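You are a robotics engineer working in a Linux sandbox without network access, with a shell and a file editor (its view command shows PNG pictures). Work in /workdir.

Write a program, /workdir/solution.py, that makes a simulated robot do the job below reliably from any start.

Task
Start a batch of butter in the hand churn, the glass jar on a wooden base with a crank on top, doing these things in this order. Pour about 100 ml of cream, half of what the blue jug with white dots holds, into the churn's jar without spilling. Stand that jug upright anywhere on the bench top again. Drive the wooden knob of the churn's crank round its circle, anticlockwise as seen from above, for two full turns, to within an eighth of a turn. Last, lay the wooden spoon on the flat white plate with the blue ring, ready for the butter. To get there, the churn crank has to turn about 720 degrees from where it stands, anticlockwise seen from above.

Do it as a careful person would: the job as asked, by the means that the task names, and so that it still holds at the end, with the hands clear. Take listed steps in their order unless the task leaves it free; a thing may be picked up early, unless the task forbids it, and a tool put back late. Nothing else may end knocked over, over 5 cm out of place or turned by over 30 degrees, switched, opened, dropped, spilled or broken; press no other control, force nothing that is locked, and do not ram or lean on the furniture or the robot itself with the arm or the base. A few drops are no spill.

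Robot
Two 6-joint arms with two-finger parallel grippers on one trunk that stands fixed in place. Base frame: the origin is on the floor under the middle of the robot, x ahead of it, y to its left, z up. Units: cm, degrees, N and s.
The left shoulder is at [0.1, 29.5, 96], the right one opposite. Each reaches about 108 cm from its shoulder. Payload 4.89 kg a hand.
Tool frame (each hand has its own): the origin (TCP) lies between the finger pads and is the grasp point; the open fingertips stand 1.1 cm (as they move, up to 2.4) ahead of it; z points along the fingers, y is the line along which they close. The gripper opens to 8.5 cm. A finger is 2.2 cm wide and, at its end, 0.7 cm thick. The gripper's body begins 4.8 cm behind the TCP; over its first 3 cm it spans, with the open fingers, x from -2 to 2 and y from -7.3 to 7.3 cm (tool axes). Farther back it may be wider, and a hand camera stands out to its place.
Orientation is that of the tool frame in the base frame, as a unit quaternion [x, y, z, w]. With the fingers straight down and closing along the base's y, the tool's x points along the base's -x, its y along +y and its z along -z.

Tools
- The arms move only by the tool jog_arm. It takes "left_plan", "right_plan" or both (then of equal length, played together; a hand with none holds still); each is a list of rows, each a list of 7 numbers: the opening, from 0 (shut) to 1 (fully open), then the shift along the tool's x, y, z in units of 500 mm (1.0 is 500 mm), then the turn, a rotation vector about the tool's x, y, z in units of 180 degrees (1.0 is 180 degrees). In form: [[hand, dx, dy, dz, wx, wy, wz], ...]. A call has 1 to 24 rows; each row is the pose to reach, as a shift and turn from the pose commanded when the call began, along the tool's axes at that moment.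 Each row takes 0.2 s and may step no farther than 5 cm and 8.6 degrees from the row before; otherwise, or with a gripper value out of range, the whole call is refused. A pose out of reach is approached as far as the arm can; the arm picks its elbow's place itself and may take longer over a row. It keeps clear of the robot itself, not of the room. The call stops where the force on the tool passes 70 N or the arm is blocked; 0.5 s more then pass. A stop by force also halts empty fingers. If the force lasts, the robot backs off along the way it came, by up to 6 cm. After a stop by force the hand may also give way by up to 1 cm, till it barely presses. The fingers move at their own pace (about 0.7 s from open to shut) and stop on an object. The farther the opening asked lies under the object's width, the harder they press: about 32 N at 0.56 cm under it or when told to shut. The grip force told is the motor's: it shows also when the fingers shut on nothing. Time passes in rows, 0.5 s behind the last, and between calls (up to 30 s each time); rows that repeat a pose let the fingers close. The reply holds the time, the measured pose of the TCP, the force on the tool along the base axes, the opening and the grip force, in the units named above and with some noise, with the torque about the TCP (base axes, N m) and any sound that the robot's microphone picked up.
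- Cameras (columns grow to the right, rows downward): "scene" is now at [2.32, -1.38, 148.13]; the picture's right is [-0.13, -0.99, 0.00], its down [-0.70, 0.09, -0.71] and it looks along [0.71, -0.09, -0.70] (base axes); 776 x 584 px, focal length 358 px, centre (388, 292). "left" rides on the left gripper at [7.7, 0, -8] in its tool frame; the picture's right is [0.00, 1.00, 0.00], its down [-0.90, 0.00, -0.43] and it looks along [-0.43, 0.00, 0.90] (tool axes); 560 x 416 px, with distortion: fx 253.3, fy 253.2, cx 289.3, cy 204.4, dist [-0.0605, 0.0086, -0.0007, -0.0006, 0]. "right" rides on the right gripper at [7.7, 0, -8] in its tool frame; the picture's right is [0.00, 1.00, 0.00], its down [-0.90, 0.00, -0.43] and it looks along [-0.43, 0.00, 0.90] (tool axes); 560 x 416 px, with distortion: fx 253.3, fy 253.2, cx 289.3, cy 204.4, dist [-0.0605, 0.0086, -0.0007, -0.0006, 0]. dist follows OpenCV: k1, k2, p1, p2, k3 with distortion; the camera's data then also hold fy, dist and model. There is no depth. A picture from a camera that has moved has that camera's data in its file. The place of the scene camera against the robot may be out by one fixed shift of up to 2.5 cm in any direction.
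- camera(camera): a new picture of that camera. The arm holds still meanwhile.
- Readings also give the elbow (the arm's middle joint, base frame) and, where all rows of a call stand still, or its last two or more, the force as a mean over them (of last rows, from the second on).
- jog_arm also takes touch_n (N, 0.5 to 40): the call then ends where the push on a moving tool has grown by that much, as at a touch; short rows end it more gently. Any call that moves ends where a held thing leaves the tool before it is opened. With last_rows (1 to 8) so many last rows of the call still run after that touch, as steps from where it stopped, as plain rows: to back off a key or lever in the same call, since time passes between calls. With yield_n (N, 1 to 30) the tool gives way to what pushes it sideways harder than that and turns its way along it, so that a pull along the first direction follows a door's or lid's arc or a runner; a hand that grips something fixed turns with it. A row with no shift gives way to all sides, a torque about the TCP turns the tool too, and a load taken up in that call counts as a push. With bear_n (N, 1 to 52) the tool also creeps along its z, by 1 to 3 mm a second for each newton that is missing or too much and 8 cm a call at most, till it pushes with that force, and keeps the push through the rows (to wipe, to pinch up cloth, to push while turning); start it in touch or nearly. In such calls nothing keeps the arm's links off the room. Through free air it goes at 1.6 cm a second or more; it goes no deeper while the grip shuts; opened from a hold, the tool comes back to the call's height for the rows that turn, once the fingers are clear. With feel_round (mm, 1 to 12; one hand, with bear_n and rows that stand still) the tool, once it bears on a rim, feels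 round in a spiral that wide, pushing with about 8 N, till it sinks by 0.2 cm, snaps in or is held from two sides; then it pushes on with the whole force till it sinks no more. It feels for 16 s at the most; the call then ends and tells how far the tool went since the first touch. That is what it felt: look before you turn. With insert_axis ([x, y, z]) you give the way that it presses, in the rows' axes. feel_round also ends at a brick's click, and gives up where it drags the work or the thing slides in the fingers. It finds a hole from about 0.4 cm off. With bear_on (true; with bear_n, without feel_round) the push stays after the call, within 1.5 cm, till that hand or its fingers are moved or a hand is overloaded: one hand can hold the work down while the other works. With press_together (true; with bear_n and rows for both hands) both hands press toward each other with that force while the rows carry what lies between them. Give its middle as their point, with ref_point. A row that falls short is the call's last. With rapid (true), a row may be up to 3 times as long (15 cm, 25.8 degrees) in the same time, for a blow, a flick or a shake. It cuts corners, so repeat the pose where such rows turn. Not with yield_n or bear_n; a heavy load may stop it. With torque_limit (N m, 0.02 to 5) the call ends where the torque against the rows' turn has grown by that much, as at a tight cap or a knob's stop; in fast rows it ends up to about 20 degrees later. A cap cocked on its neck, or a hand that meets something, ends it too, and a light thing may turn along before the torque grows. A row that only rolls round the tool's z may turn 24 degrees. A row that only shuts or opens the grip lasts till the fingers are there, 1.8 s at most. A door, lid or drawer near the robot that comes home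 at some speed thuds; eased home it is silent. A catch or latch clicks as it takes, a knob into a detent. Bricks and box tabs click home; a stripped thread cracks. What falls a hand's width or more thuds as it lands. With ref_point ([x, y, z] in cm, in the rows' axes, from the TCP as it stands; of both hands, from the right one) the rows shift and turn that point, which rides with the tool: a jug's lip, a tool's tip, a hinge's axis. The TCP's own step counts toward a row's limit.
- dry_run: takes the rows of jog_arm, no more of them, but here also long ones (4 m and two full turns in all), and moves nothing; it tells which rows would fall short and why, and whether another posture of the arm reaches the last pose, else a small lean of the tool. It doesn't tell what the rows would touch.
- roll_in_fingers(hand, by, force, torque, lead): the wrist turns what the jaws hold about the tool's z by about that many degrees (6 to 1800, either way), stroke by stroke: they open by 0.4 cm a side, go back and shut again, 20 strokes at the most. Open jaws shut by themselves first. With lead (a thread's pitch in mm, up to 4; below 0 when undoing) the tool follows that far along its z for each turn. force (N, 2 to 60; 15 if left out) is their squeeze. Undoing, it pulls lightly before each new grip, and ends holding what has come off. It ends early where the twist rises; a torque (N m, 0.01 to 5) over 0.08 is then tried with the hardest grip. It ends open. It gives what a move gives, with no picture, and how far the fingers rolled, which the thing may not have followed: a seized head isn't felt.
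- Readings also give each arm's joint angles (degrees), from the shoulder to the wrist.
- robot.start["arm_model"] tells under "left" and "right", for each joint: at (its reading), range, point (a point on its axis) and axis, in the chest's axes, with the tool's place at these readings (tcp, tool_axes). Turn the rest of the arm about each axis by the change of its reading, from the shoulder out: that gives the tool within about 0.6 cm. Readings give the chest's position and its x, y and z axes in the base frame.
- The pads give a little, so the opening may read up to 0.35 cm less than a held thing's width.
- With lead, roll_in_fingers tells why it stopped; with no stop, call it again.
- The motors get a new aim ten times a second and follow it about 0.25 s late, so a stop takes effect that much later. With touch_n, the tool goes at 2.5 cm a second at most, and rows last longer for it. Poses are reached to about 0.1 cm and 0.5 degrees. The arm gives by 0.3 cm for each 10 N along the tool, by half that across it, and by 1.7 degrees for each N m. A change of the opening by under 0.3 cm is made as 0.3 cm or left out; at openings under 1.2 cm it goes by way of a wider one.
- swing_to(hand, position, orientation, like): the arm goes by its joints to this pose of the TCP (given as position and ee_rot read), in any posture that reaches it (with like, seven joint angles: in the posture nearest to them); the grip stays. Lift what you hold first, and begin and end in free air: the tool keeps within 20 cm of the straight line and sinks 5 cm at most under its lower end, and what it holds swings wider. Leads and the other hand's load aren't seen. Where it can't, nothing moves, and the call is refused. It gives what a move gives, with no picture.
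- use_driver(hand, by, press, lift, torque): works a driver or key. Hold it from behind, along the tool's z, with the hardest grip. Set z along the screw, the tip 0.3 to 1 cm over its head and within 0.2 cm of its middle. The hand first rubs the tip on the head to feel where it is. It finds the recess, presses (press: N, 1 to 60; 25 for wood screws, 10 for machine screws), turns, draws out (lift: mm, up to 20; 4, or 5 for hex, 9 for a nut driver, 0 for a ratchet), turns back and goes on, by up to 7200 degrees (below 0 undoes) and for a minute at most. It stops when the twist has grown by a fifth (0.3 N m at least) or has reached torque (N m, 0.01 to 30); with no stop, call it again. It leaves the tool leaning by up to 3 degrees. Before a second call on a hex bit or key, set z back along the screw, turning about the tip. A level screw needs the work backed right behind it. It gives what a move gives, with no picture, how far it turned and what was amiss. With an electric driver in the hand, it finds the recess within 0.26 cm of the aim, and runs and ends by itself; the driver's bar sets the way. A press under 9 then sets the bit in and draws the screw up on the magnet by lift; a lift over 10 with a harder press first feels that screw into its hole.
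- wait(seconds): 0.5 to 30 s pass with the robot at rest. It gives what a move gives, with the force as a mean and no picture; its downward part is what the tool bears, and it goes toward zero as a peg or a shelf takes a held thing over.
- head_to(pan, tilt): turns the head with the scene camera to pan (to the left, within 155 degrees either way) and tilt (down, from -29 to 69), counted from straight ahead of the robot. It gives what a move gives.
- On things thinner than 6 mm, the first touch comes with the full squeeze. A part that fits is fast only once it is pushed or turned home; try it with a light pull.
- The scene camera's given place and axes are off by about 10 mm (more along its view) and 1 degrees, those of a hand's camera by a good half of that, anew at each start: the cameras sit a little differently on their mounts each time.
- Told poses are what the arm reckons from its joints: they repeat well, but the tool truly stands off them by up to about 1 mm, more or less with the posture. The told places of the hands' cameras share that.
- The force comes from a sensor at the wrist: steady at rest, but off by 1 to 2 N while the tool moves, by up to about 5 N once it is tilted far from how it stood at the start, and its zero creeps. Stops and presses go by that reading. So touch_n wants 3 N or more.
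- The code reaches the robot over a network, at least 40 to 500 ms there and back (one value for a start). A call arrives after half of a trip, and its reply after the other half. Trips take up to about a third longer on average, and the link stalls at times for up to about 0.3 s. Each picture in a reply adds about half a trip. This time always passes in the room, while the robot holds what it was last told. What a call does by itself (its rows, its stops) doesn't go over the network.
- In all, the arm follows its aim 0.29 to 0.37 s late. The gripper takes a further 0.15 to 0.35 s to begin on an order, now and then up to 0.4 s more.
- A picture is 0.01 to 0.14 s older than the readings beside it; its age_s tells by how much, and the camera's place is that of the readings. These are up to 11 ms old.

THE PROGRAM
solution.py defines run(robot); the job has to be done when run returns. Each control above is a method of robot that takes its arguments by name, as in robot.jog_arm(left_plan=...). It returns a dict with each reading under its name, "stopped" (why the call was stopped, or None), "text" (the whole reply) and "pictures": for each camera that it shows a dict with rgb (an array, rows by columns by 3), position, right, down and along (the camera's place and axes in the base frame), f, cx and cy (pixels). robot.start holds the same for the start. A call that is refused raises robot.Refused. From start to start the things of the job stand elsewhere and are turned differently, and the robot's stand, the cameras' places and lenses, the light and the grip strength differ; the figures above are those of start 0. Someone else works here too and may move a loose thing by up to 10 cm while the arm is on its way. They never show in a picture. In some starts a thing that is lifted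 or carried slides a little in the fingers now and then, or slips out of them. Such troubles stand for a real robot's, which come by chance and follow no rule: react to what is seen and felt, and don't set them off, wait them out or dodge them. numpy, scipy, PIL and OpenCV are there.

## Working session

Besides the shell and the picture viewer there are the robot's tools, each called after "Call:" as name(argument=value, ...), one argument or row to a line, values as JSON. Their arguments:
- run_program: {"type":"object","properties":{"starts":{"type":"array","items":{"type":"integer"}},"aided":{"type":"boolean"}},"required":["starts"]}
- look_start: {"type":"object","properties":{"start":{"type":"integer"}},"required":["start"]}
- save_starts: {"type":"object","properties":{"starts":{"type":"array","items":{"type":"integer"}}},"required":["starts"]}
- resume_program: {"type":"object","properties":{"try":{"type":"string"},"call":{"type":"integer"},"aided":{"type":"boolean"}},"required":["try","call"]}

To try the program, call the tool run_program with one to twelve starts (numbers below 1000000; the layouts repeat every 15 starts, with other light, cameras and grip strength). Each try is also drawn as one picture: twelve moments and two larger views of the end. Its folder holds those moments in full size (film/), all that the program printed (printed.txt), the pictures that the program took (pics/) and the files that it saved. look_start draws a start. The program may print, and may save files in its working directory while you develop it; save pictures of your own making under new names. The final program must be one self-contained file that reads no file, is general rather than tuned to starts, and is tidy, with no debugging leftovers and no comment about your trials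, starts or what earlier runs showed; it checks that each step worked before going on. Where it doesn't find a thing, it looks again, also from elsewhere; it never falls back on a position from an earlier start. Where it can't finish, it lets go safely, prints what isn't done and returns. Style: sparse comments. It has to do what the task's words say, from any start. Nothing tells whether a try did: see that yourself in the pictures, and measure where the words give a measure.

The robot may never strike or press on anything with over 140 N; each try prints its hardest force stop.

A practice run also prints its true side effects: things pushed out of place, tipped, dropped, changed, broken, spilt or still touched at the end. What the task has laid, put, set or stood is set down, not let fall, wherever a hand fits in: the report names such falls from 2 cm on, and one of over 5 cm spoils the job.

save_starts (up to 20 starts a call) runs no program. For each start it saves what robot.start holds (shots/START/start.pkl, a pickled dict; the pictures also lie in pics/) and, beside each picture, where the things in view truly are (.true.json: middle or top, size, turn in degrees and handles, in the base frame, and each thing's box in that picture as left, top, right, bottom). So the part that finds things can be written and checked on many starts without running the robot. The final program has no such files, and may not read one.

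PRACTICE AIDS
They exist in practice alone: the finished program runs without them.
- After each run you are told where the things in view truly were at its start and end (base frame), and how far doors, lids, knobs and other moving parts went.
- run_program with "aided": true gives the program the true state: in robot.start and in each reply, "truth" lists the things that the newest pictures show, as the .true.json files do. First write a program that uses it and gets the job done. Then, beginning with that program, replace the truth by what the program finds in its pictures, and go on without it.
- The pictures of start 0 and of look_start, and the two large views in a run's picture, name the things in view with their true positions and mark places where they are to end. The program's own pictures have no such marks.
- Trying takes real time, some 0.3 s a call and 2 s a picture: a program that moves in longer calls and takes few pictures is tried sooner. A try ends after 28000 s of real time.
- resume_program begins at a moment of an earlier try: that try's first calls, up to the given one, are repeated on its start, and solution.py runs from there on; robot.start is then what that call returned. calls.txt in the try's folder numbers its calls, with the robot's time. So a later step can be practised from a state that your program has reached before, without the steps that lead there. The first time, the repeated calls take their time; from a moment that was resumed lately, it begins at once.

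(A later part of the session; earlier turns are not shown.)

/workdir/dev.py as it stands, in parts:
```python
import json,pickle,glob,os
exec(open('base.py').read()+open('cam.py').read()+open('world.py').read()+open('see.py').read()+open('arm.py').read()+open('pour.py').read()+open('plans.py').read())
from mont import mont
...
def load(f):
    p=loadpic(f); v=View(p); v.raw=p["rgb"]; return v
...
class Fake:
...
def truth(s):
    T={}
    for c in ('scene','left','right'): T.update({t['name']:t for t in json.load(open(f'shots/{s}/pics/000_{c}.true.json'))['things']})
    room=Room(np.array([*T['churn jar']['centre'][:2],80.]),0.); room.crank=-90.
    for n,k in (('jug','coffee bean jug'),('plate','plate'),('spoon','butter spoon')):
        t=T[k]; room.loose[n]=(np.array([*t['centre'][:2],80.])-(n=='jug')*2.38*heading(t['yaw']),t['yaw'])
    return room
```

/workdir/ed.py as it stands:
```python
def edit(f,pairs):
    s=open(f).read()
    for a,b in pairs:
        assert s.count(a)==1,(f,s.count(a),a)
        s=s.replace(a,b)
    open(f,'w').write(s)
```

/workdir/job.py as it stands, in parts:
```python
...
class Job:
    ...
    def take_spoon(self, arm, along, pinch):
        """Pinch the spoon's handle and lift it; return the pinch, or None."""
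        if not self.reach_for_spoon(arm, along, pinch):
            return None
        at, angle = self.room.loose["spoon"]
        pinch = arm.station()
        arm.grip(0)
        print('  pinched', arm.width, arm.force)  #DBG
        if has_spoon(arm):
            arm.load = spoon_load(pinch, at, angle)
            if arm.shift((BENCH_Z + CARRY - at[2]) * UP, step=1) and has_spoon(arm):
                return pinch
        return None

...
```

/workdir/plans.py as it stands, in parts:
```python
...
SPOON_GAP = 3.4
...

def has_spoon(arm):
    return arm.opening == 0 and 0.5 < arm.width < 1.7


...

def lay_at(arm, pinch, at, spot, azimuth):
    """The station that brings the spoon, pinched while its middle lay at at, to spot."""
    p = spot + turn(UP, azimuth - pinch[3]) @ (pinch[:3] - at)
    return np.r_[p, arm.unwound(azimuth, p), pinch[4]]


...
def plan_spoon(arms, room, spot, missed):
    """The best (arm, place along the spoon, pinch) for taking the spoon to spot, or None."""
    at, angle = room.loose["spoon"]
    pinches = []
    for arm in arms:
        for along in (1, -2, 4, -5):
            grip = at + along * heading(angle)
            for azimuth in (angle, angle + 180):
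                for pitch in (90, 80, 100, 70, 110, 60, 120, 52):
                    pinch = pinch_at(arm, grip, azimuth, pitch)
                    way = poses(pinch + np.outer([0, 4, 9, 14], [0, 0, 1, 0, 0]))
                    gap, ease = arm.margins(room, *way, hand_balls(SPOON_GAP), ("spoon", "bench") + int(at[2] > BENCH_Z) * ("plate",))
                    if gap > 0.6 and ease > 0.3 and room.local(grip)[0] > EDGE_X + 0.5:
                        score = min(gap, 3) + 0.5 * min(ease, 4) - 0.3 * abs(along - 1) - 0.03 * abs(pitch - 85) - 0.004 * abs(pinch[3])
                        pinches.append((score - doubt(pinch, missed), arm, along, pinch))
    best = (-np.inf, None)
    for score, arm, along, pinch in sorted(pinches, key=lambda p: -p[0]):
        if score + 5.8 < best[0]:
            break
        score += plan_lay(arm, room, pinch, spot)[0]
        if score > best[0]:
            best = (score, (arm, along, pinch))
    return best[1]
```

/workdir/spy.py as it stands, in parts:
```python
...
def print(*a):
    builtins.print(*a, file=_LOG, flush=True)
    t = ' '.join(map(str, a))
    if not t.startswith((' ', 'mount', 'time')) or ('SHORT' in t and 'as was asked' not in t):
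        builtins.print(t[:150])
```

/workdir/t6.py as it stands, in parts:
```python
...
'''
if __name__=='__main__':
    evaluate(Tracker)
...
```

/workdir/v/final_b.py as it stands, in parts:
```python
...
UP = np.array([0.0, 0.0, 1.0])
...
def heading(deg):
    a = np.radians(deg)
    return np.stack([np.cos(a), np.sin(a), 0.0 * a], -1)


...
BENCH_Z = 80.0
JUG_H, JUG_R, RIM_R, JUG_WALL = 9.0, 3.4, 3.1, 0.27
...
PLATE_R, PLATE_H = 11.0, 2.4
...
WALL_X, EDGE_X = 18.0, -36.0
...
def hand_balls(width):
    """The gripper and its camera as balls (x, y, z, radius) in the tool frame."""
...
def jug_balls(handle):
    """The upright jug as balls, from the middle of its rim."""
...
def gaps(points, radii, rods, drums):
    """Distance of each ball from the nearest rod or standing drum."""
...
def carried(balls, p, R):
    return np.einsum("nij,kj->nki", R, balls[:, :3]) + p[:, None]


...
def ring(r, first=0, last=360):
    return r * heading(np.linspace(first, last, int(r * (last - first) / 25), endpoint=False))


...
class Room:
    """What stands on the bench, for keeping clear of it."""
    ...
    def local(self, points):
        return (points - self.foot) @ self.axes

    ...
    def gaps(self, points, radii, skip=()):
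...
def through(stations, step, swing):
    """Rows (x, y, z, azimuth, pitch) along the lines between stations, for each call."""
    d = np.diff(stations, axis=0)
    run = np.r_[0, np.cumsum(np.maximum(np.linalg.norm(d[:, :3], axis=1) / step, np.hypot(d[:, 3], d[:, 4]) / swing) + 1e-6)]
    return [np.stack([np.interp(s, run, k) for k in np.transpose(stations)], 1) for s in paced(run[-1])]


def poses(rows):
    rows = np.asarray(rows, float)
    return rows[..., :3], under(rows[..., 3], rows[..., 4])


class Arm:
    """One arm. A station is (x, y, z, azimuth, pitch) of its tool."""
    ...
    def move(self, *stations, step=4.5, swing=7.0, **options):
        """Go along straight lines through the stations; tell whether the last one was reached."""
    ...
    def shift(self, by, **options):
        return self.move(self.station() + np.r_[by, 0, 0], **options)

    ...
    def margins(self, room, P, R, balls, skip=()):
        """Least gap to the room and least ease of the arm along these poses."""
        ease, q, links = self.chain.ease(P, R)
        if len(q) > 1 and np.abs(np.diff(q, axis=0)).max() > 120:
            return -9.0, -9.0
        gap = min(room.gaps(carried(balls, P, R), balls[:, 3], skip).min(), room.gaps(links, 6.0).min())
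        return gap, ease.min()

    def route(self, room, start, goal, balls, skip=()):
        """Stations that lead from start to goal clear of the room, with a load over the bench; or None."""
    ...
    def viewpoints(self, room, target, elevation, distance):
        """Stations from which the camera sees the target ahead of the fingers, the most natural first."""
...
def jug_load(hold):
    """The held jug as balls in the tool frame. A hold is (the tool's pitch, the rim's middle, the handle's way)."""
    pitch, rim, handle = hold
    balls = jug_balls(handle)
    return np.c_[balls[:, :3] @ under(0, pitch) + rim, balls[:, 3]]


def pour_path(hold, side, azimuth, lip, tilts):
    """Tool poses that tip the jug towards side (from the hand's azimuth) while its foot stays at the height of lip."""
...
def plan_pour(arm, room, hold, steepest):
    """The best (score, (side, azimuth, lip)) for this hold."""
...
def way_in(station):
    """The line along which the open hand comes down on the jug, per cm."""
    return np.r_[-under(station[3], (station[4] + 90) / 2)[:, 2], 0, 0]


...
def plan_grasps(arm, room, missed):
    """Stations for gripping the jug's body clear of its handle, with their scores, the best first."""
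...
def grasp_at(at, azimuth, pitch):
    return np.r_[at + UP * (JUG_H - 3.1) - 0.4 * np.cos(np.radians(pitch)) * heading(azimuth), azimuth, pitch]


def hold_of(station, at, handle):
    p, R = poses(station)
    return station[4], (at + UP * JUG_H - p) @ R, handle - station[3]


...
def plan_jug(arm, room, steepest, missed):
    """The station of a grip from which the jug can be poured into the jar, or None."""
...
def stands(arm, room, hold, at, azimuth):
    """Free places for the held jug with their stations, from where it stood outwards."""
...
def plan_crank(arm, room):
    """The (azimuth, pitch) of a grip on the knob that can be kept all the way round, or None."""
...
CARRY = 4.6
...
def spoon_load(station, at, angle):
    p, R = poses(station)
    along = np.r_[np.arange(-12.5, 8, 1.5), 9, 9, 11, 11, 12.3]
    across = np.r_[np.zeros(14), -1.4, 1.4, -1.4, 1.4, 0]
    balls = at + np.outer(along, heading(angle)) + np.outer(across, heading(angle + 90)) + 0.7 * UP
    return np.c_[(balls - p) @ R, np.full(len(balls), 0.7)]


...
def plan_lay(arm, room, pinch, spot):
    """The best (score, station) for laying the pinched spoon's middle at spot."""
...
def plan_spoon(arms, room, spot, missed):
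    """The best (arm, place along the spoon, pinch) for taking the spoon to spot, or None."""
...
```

```bash
cd /workdir && cat > t11.py <<'EOF'
from dev import *
import sys,time
seed=int(sys.argv[1]); rng=np.random.default_rng(seed)
F=Fake(0); arms=Arm(F,'left'),Arm(F,'right'); L=arms[0]
def place(room,what,xr,yr):
    while True:
        at=np.array([room.foot[0]+rng.uniform(*xr),room.foot[1]+rng.uniform(*yr),80.]); a=rng.uniform(-180,180)
        if what=='jug': B=jug_balls(a)+[*(at+UP*JUG_H),0]
        elif what=='spoon': B=np.c_[at+np.outer(np.linspace(-12.5,12.5,15),heading(a))+UP*.5,np.full(15,.8)]
        else: B=np.c_[at+ring(10.3)+UP*1.5,np.full(len(ring(10.3)),.8)]
        if room.gaps(B[:,:3],B[:,3],(what,'bench')).min()>1.5 and room.local(B[:,:3])[:,0].min()>EDGE_X-(2 if what=='spoon' else 0):
            room.loose[what]=(at,a); return
cnt={}
for k in range(int(sys.argv[2])):
    room=Room(np.array([rng.choice([83,88,93.]),rng.choice([5,10,15.]),80]),0.); room.crank=-90.
    place(room,'plate',(-28,0),(-45,-10)); place(room,'jug',(-34,0),(-15,35)); place(room,'spoon',(-35,-12),(-12,32))
    at,h=room.loose['jug']; why=[]
    t=time.time()
    if next(L.viewpoints(room,at+7.5*UP,66,23),None) is None: why.append('jugview')
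    st=plan_jug(L,room,73,[])
    if st is None: why.append('jug')
    else:
        vw=next(L.viewpoints(room,at+7.5*UP,66,23),None)
        if vw is not None and L.route(room,vw,st+12*way_in(st),hand_balls(8.5)) is None: why.append('jugapproach')
        hold=hold_of(st,at,h); plan=plan_pour(L,room,hold,73)[1]
        goal=np.r_[pour_path(hold,*plan,np.zeros(1))[0][0],plan[1],hold[0]]
        L.load=jug_load(hold); B=np.vstack([hand_balls(6.8),L.load])
        if L.route(room,st+[0,0,3.5,0,0],goal,B,('jug',)) is None: why.append('carry')
        s0=next(stands(L,room,hold,at,h-hold[2]),None)
        if s0 is None or L.route(room,goal,s0[1]+[0,0,3,0,0],B,('jug',)) is None: why.append('back')
        L.load=L.load[:0]
    if plan_crank(L,room) is None: why.append('crank')
    sp,a=room.loose['spoon']
    if next(L.viewpoints(room,sp+.5*UP,62,36),None) is None: why.append('spoonview')
    pl=plan_spoon(arms,room,room.loose['plate'][0]+PLATE_H*UP,[])
    if pl is None: why.append('spoon')
    else:
        A,_,pinch=pl; A.load=spoon_load(pinch,sp,a); lay=plan_lay(A,room,pinch,room.loose['plate'][0]+PLATE_H*UP)[1]
        if A.route(room,pinch+[0,0,CARRY,0,0],lay+[0,0,CARRY-PLATE_H,0,0],np.vstack([hand_balls(1.2),A.load]),('spoon','plate')) is None: why.append('spooncarry')
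        A.load=A.load[:0]
        if next(A.viewpoints(room,room.loose['plate'][0]+.5*UP,62,36),None) is None: why.append('plateview')
    for w in why: cnt[w]=cnt.get(w,0)+1
    if why: print(k,why,'foot',room.foot[:2],'jug',room.local(at)[:2].round(0),round(h),'spoon',room.local(sp)[:2].round(0),round(a),'plate',room.local(room.loose['plate'][0])[:2].round(0),round(time.time()-t,1),flush=True)
print(cnt)
EOF
(OMP_NUM_THREADS=1 timeout 560 python t11.py 1 200 > /tmp/j.txt 2>&1 &  OMP_NUM_THREADS=1 timeout 560 python t11.py 2 200 > /tmp/s.txt 2>&1; wait); cat /tmp/j.txt /tmp/s.txt
```

```text
4 ['jug'] foot [93.  5.] jug [-1. 16.] 70 spoon [-28.  32.] -86 plate [-22. -16.] 0.3
17 ['jug'] foot [93.  5.] jug [-15.  31.] -179 spoon [-28.  30.] -85 plate [-23. -13.] 0.2
58 ['spooncarry'] foot [83.  5.] jug [-14.   3.] 137 spoon [-26.   4.] -132 plate [-19. -22.] 2.3
88 ['spooncarry'] foot [88. 10.] jug [-27.  -6.] 130 spoon [-34.  11.] 92 plate [-19. -25.] 2.6
99 ['spooncarry'] foot [83. 15.] jug [-14.   2.] 176 spoon [-22.  13.] 87 plate [-21. -42.] 2.6
123 ['spooncarry'] foot [83.  5.] jug [-20.  16.] -48 spoon [-18.  11.] -156 plate [-21. -18.] 2.5
129 ['spooncarry'] foot [88.  5.] jug [-21.  -5.] 83 spoon [-23.   4.] -35 plate [-19. -34.] 2.6
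144 ['spooncarry'] foot [88.  5.] jug [-17.  19.] 99 spoon [-19.  27.] 32 plate [-24. -28.] 1.8
146 ['spooncarry'] foot [83. 10.] jug [-23. -14.] 149 spoon [-30.  -8.] 86 plate [-17. -44.] 2.5
{'jug': 2, 'spooncarry': 7}
19 ['spoon'] foot [88.  5.] jug [-28.  23.] 118 spoon [-17.  32.] -167 plate [-24. -13.] 1.8
21 ['spooncarry'] foot [83. 15.] jug [-31.  26.] -64 spoon [-16.  18.] 8 plate [-24. -12.] 2.1
47 ['spooncarry'] foot [93. 15.] jug [-32.   7.] 88 spoon [-18.  20.] 24 plate [-18. -41.] 2.6
79 ['spooncarry'] foot [83. 15.] jug [-27.   5.] 135 spoon [-34.   4.] -104 plate [-20. -42.] 2.5
102 ['spooncarry'] foot [83. 10.] jug [-29.   8.] 63 spoon [-22.  18.] -171 plate [-23. -18.] 2.5
105 ['jug'] foot [93.  5.] jug [-10.  33.] -59 spoon [-29.  26.] -85 plate [-25. -17.] 0.3
124 ['spooncarry'] foot [83.  5.] jug [-25.  23.] 99 spoon [-32.  24.] 68 plate [-25. -27.] 2.8
159 ['spooncarry'] foot [88. 10.] jug [-20.   3.] -154 spoon [-26.  -6.] 109 plate [-22. -34.] 2.5
167 ['spooncarry'] foot [88. 15.] jug [-25.  16.] 144 spoon [-29.  22.] 64 plate [-23. -36.] 2.7
176 ['spooncarry'] foot [83. 15.] jug [-22.   0.] 152 spoon [-18.   9.] -153 plate [-22. -21.] 2.7
185 ['spooncarry'] foot [93.  5.] jug [-20.  18.] 172 spoon [-23.  23.] 48 plate [-25. -13.] 0.9
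198 ['spooncarry'] foot [83. 10.] jug [-26.  14.] 49 spoon [-20.  20.] 131 plate [-20. -36.] 2.4
{'spoon': 1, 'spooncarry': 10, 'jug': 1}
```

```bash
cd /workdir && cat > t12.py <<'EOF'
from dev import *
import re
F=Fake(0); arms=Arm(F,'left'),Arm(F,'right')
def cases(kind):
    for l in open('/tmp/j.txt').read().split('\n')+open('/tmp/s.txt').read().split('\n'):
        if f"['{kind}']" in l:
            n=[float(x) for x in re.findall(r'-?\d+\.?\d*',l[l.index('foot'):])]
            room=Room(np.array([n[0],n[1],80.]),0.); room.crank=-90.
            room.loose={'jug':(room.foot+[n[2],n[3],0],n[4]),'spoon':(room.foot+[n[5],n[6],0],n[7]),'plate':(room.foot+[n[8],n[9],0],0)}
            yield l,room
if __name__=='__main__':
  for l,room in cases('spooncarry'):
    sp,a=room.loose['spoon']
    A,_,pinch=plan_spoon(arms,room,room.loose['plate'][0]+PLATE_H*UP,[])
    A.load=spoon_load(pinch,sp,a); lay=plan_lay(A,room,pinch,room.loose['plate'][0]+PLATE_H*UP)[1]
    B=np.vstack([hand_balls(1.2),A.load]); s,g=pinch+[0,0,CARRY,0,0],lay+[0,0,CARRY-PLATE_H,0,0]
    w=A.route(room,s,g,B,('spoon','plate')); A.load=A.load[:0]
    if w is None:
        print(A.side,s.round(0),g.round(0),*[np.round(A.margins(room,*poses([x]),B,('spoon','plate')),1) for x in (s,g)],'|',*[np.round(A.margins(room,*poses(np.vstack(through([s,s+[0,0,z,0,0],g+[0,0,z,0,0],g],2,6))),B,('spoon','plate')),1) for z in (4,9,15)])
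EOF
python t12.py
```

```text
left [56.  8. 87. 48. 90.] [ 63. -17.  87.  18.  90.] [ 0.7 14.9] [4.3 8.6] | [-0.4  7.7] [0.4 6.5] [0.4 4.1]
left [ 54.  22.  87. -88.  90.] [ 69. -14.  87. -88.  90.] [ 0.4 11.3] [4.3 6.7] | [-0.7  5.8] [0.  4.8] [0.  2.5]
left [ 61.  29.  87. -93.  80.] [ 62. -26.  87. -93.  80.] [-0. 13.] [4.4 6.3] | [-0.6  5.5] [-0.6  4.5] [-0.6  2.5]
left [61. 14. 87. 24. 70.] [ 57. -14.  87.   9.  70.] [-0.5 12.9] [ 4.4 15.6] | [-2.1 13. ] [-2.1 13. ] [-1.7 13. ]
right [ 63.  10.  87. -35.  80.] [ 68. -27.  87. -65.  80.] [-0.4 14.3] [ 4.4 16. ] | [-1.3 13.4] [-1.3 12.2] [-1.3 10.1]
right [64. 29. 87. 32. 52.] [ 59. -26.  87.  32.  52.] [-0.1 13. ] [4.5 6.4] | [-0.7  6.4] [-0.7  6.4] [-0.7  6.4]
right [ 53.   6.  87. -94.  80.] [ 64. -30.  87. -64.  80.] [-0.3 10.4] [ 4.4 13.9] | [-1.1 10.4] [-1.1 10.4] [-1.1 10.4]
left [ 76.  36.  87.  24. 110.] [ 74. -25.  87. 114. 110.] [ 0.9 11.7] [4.4 3.5] | [-0.4  2.9] [0.6 2. ] [0.6 0. ]
right [49. 24. 87. 68. 80.] [ 56. -27.  87.  68.  80.] [ 0.4 16.4] [ 4.4 10.3] | [-0.4 10.3] [ 0.  10.3] [ 0.  10.3]
right [ 62.   5.  87. -71. 100.] [ 66. -23.  87. -71. 100.] [-0.1 17. ] [ 4.4 16. ] | [-0.6 16. ] [-0.6 16. ] [-0.6 14.6]
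left [  61.   41.   87. -116.   90.] [  67.  -17.   87. -116.   90.] [-0.4 11.1] [4.3 6. ] | [-1.3  5.1] [-1.3  4.1] [-1.3  2.1]
left [ 65.  24.  87.  27. 110.] [ 61.  -6.  87.  27. 110.] [-0.5 17.2] [ 4.4 14.1] | [-1.7 13.1] [-1.7 11.5] [-1.7  9.1]
left [ 73.  31.  87.  48. 100.] [ 71.  -5.  87.  48. 100.] [-0.4 17.8] [ 4.4 10.2] | [-1.4  9.4] [-1.4  8.1] [-1.4  5.8]
left [ 60.  33.  87. -49.  80.] [ 60. -23.  87. -49.  80.] [-0.  11.1] [ 4.4 10.9] | [-0.6 10.1] [-0.6  9.1] [-0.6  7.1]
```

```bash
cd /workdir && python - <<'EOF'
from ed import edit
edit('plans.py',[('''def lay_at(''','''def way_out(arm, room, pinch):
    """Stations that lift the pinched spoon, drawing it aside first where something hangs over it."""
    at = room.loose["spoon"][0]
    balls, skip = np.vstack([hand_balls(SPOON_GAP), arm.load]), under_spoon(at)
    low, high = (pinch + [0, 0, z, 0, 0] for z in (0.6, BENCH_Z + CARRY - at[2]))
    options = []
    for aside in np.vstack([np.zeros(3)] + [far * heading(np.arange(0, 360, 45)) for far in (4, 8)]):
        way = np.array([low, low, high]) + np.outer([0, 1, 1], np.r_[aside, 0, 0])
        gap, ease = arm.margins(room, *poses(np.vstack(through(way, 1, 6))), balls, skip)
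        above = arm.margins(room, *poses(way[2] + np.outer([0, 3, 6], [0, 0, 1, 0, 0])), balls, skip)[0]
        if not aside.any() or (ease > 0 and room.local(at + aside)[0] > EDGE_X + 3):
            options.append((3 * min(gap, 1) + min(above, 1.5) - 0.05 * np.linalg.norm(aside), way))
    return max(options, key=lambda o: o[0])[1]


def lay_at('''),
('''def has_spoon(''','''def under_spoon(at):
    """What a hand at the spoon need not keep clear of."""
    return ("spoon", "bench", "plate") if at[2] > BENCH_Z else ("spoon", "bench")


def has_spoon('''),
('''("spoon", "bench") + int(at[2] > BENCH_Z) * ("plate",))''','''under_spoon(at))''')])
edit('job.py',[('''arm.shift((BENCH_Z + CARRY - at[2]) * UP, step=1) and''','''arm.move(*way_out(arm, self.room, pinch), step=1) and''')])
EOF
cat > t13.py <<'EOF'
from t12 import *
for l,room in cases('spooncarry'):
    sp,a=room.loose['spoon']
    A,_,pinch=plan_spoon(arms,room,room.loose['plate'][0]+PLATE_H*UP,[])
    A.load=spoon_load(pinch,sp,a); lay=plan_lay(A,room,pinch,room.loose['plate'][0]+PLATE_H*UP)[1]
    way=way_out(A,room,pinch)
    B=np.vstack([hand_balls(1.2),A.load]); s,g=way[-1],lay+[0,0,CARRY-PLATE_H,0,0]
    w=A.route(room,s,g,B,('spoon','plate'))
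    print((s-pinch)[:3],w is not None,np.round(A.margins(room,*poses(np.vstack(through(way,1,6))),B,('spoon','bench')),1)); A.load=A.load[:0]
for s in range(15):
    room=truth(s); sp,a=room.loose['spoon']
    A,_,pinch=plan_spoon(arms,room,room.loose['plate'][0]+PLATE_H*UP,[])
    A.load=spoon_load(pinch,sp,a); print(s,(way_out(A,room,pinch)[-1]-pinch)[:2],end=' '); A.load=A.load[:0]
print()
for l,room in cases('jug'):
    at,h=room.loose['jug']; G=plan_grasps(arms[0],room,[]); print(l[:60],len(G),[(g[1][3],g[1][4]) for g in G[:6]])
    best=[]
    for pitch in (30,40,50,60,68,76):
        for az in range(-90,91,10):
            st=grasp_at(at,az,pitch); P,R=poses(st+np.outer([0,2.5,5,8,12],way_in(st))); hand=hand_balls(8.5)
            loop=jug_balls(h)[-7:]+[*(at+UP*JUG_H),0]
            near=(np.linalg.norm(carried(hand,P,R)[:,:,None]-loop[:,:3],axis=-1)-hand[:,3,None]-loop[:,3]).min()
            gap,ease=arms[0].margins(room,P,R,hand,('jug',)); best.append((round(min(gap,near,ease+.5),2),pitch,az,round(gap,1),round(near,1),round(ease,1)))
    print('   ',[tuple(map(float,b)) for b in sorted(best)[::-1][:4]])
EOF
python t13.py
```

```text
[0.  4.  4.6] True [ 1.8 13.6]
[5.66 5.66 4.6 ] True [ 0.9 10.9]
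[-2.83  2.83  4.6 ] True [ 1.2 11.2]
[ 0.  -4.   4.6] False [-0.2 12.6]
[0.  8.  4.6] True [0.9 8.5]
[-2.83  2.83  4.6 ] True [ 1.2 12.3]
[-2.83  2.83  4.6 ] True [1.1 9.6]
[4.  0.  4.6] True [ 1.7 15.5]
[0.  4.  4.6] True [ 1.2 11.8]
[2.83 2.83 4.6 ] False [-1.4 17.4]
[2.83 2.83 4.6 ] True [ 2.2 15.8]
[0.  4.  4.6] True [ 0.6 13. ]
[-4.   0.   4.6] True [ 1.3 17. ]
[-2.83  2.83  4.6 ] True [ 0.9 10.1]
[0.  4.  4.6] True [ 0.9 17.2]
[-8.   0.   4.6] True [ 0.8 15.4]
[2.83 2.83 4.6 ] True [ 1.3 10.7]
0 [0. 0.] 1 [0. 0.] 2 [0. 0.] 3 [0. 0.] 4 [0. 0.] 5 [0. 0.] 6 [0. 0.] 7 [0. 0.] 8 [0. 0.] 9 [0. 0.] 10 [0. 0.] 11 [0. 0.] 12 [0. 0.] 13 [0. 0.] 14 [0. 0.] 
4 ['jug'] foot [93.  5.] jug [-1. 16.] 70 spoon [-28.  32.]  0 []
    [(0.02, 40.0, -10.0, 0.6, 0.0, 14.2), (-0.06, 30.0, 0.0, -0.1, 0.5, 13.1), (-0.13, 50.0, -10.0, 0.5, -0.1, 14.6), (-0.24, 40.0, 0.0, -0.2, 0.5, 14.0)]
17 ['jug'] foot [93.  5.] jug [-15.  31.] -179 spoon [-28.   0 []
    [(1.05, 76.0, -30.0, 1.1, 1.5, 17.3), (0.82, 76.0, -20.0, 0.8, 2.2, 17.4), (0.78, 76.0, -40.0, 1.6, 0.8, 16.8), (0.27, 76.0, 50.0, 0.6, 0.3, 16.9)]
105 ['jug'] foot [93.  5.] jug [-10.  33.] -59 spoon [-29.   0 []
    [(0.4, 40.0, 90.0, 0.4, 0.4, 7.1), (0.21, 76.0, 0.0, 0.2, 0.8, 17.5), (0.21, 76.0, -10.0, 0.2, 1.5, 17.5), (0.21, 68.0, 10.0, 0.3, 0.2, 17.7)]
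```

```bash
cd /workdir && ls && cmp solution.py v/final_b.py && echo same && wc -l solution.py && cat build.sh
```

```text
arm.py
base.py
build.sh
cal.py
cam.py
dev.py
ed.py
ex1.py
ex2.py
ex3.py
ex4.py
ex5.py
ex6.py
job.py
kin1.py
log.txt
mont.py
mounts.pkl
pics
plans.py
pour.py
pr.sh
rep.py
res.pkl
runs
see.py
shots
solution.py
spy.py
start0
t.py
t10.py
t11.py
t12.py
t13.py
t2.py
t3.py
t4.py
t5.py
t6.py
t7.py
t8.py
t9.py
v
world.py
same
1490 solution.py
#!/bin/sh
cd /workdir
if [ "$1" = final ]; then cat base.py cam.py world.py see.py arm.py pour.py plans.py job.py | grep -v '#DBG' > solution.py
else cat base.py cam.py world.py see.py arm.py pour.py plans.py job.py spy.py $1 > solution.py; fi
python -c "import solution"
```

```bash
cd /workdir && cat plans.py
```

```text
def straight_back(station):
    return np.r_[-poses(station)[1][:, 2], 0, 0]


def crank_path(room, azimuth, pitch, angles):
    """Stations of the hand on the knob, which rolls on the outer pad where it moves along the fingers."""
    angles = np.atleast_1d(angles)
    off = np.radians(wrap(angles - azimuth))
    ahead = np.clip(KNOB_R * (np.pi / 2 - np.abs(off)), -0.75, 0.75) - 0.7
    P = room.knob(angles) + 1.1 * UP + np.outer(ahead, heading(azimuth)) - 0.1 * np.outer(np.sin(off), heading(azimuth + 90))
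    return np.c_[P, np.tile([azimuth, pitch], (len(P), 1))]


def plan_crank(arm, room):
    """The (azimuth, pitch) of a grip on the knob that can be kept all the way round, or None."""
    best = (-np.inf, None)
    for pitch in (30, 36, 42, 50):
        for azimuth in range(-50, 31, 10):
            circle = crank_path(room, azimuth, pitch, room.crank + np.arange(0, 360, 15.0))
            way = circle[0] + np.outer([0, 4, 8, 12], straight_back(circle[0]))
            gap, ease = np.min([arm.margins(room, *poses(rows), hand_balls(width), ("knob",))
                                for rows, width in ((circle, 2 * KNOB_R), (way, 8.5))], 0)
            score = min(gap, 2.5) + min(ease, 3) - 0.01 * abs(azimuth + 15) - 0.01 * pitch
            if gap > 0.5 and ease > 0 and score > best[0]:
                best = (score, (azimuth, pitch))
    return best[1]


SPOON_GAP = 3.4
CARRY = 4.6


def pinch_at(arm, spot, azimuth, pitch):
    """The station at which the half-open fingertips just reach down to spot."""
    z = under(azimuth, pitch)[:, 2]
    p = spot - (tip(SPOON_GAP) - 0.4) * z
    p[2] = spot[2] - tip(SPOON_GAP) * z[2] + 1.0 * np.hypot(z[0], z[1])
    return np.r_[p, arm.unwound(azimuth, p), pitch]


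def plate_under(at, angle, plate):
    """How high the spoon's middle lies, as a share of the plate's height: on it, leaning on its rim, or beside it."""
    line = at + np.outer(np.linspace(-12, 12, 25), heading(angle))
    over = np.linalg.norm((line - plate)[:, :2], axis=1) < PLATE_R - 1
    return 0.95 if over[12] else 0.55 if over.sum() > 2 else 0.0


def under_spoon(at):
    """What a hand at the spoon need not keep clear of."""
    return ("spoon", "bench", "plate") if at[2] > BENCH_Z else ("spoon", "bench")


def has_spoon(arm):
    return arm.opening == 0 and 0.5 < arm.width < 1.7


def spoon_load(station, at, angle):
    p, R = poses(station)
    along = np.r_[np.arange(-12.5, 8, 1.5), 9, 9, 11, 11, 12.3]
    across = np.r_[np.zeros(14), -1.4, 1.4, -1.4, 1.4, 0]
    balls = at + np.outer(along, heading(angle)) + np.outer(across, heading(angle + 90)) + 0.7 * UP
    return np.c_[(balls - p) @ R, np.full(len(balls), 0.7)]


def way_out(arm, room, pinch):
    """Stations that lift the pinched spoon, drawing it aside first where something hangs over it."""
    at = room.loose["spoon"][0]
    balls, skip = np.vstack([hand_balls(SPOON_GAP), arm.load]), under_spoon(at)
    low, high = (pinch + [0, 0, z, 0, 0] for z in (0.6, BENCH_Z + CARRY - at[2]))
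    options = []
    for aside in np.vstack([np.zeros(3)] + [far * heading(np.arange(0, 360, 45)) for far in (4, 8)]):
        way = np.array([low, low, high]) + np.outer([0, 1, 1], np.r_[aside, 0, 0])
        gap, ease = arm.margins(room, *poses(np.vstack(through(way, 1, 6))), balls, skip)
        above = arm.margins(room, *poses(way[2] + np.outer([0, 3, 6], [0, 0, 1, 0, 0])), balls, skip)[0]
        if not aside.any() or (ease > 0 and room.local(at + aside)[0] > EDGE_X + 3):
            options.append((3 * min(gap, 1) + min(above, 1.5) - 0.05 * np.linalg.norm(aside), way))
    return max(options, key=lambda o: o[0])[1]


def lay_at(arm, pinch, at, spot, azimuth):
    """The station that brings the spoon, pinched while its middle lay at at, to spot."""
    p = spot + turn(UP, azimuth - pinch[3]) @ (pinch[:3] - at)
    return np.r_[p, arm.unwound(azimuth, p), pinch[4]]


def plan_lay(arm, room, pinch, spot):
    """The best (score, station) for laying the pinched spoon's middle at spot."""
    at, angle = room.loose["spoon"]
    balls = np.vstack([hand_balls(SPOON_GAP), spoon_load(pinch, at, angle)])
    best = (-np.inf, None)
    for azimuth in pinch[3] + np.arange(-180, 180, 15):
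        station = lay_at(arm, pinch, at, spot, azimuth)
        gap, ease = arm.margins(room, *poses(station + np.outer([-1, 3, 10], [0, 0, 1, 0, 0])), balls, ("spoon", "plate", "bench"))
        score = min(gap, 4) + 0.5 * min(ease, 4) - 0.006 * abs(station[3] - pinch[3]) - 0.004 * abs(station[3])
        if gap > 1 and ease > 0.3 and score > best[0]:
            best = (score, station)
    return best


def plan_spoon(arms, room, spot, missed):
    """The best (arm, place along the spoon, pinch) for taking the spoon to spot, or None."""
    at, angle = room.loose["spoon"]
    pinches = []
    for arm in arms:
        for along in (1, -2, 4, -5):
            grip = at + along * heading(angle)
            for azimuth in (angle, angle + 180):
                for pitch in (90, 80, 100, 70, 110, 60, 120, 52):
                    pinch = pinch_at(arm, grip, azimuth, pitch)
                    way = poses(pinch + np.outer([0, 4, 9, 14], [0, 0, 1, 0, 0]))
                    gap, ease = arm.margins(room, *way, hand_balls(SPOON_GAP), under_spoon(at))
                    if gap > 0.6 and ease > 0.3 and room.local(grip)[0] > EDGE_X + 0.5:
                        score = min(gap, 3) + 0.5 * min(ease, 4) - 0.3 * abs(along - 1) - 0.03 * abs(pitch - 85) - 0.004 * abs(pinch[3])
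                        pinches.append((score - doubt(pinch, missed), arm, along, pinch))
    best = (-np.inf, None)
    for score, arm, along, pinch in sorted(pinches, key=lambda p: -p[0]):
        if score + 5.8 < best[0]:
            break
        score += plan_lay(arm, room, pinch, spot)[0]
        if score > best[0]:
            best = (score, (arm, along, pinch))
    return best[1]
```

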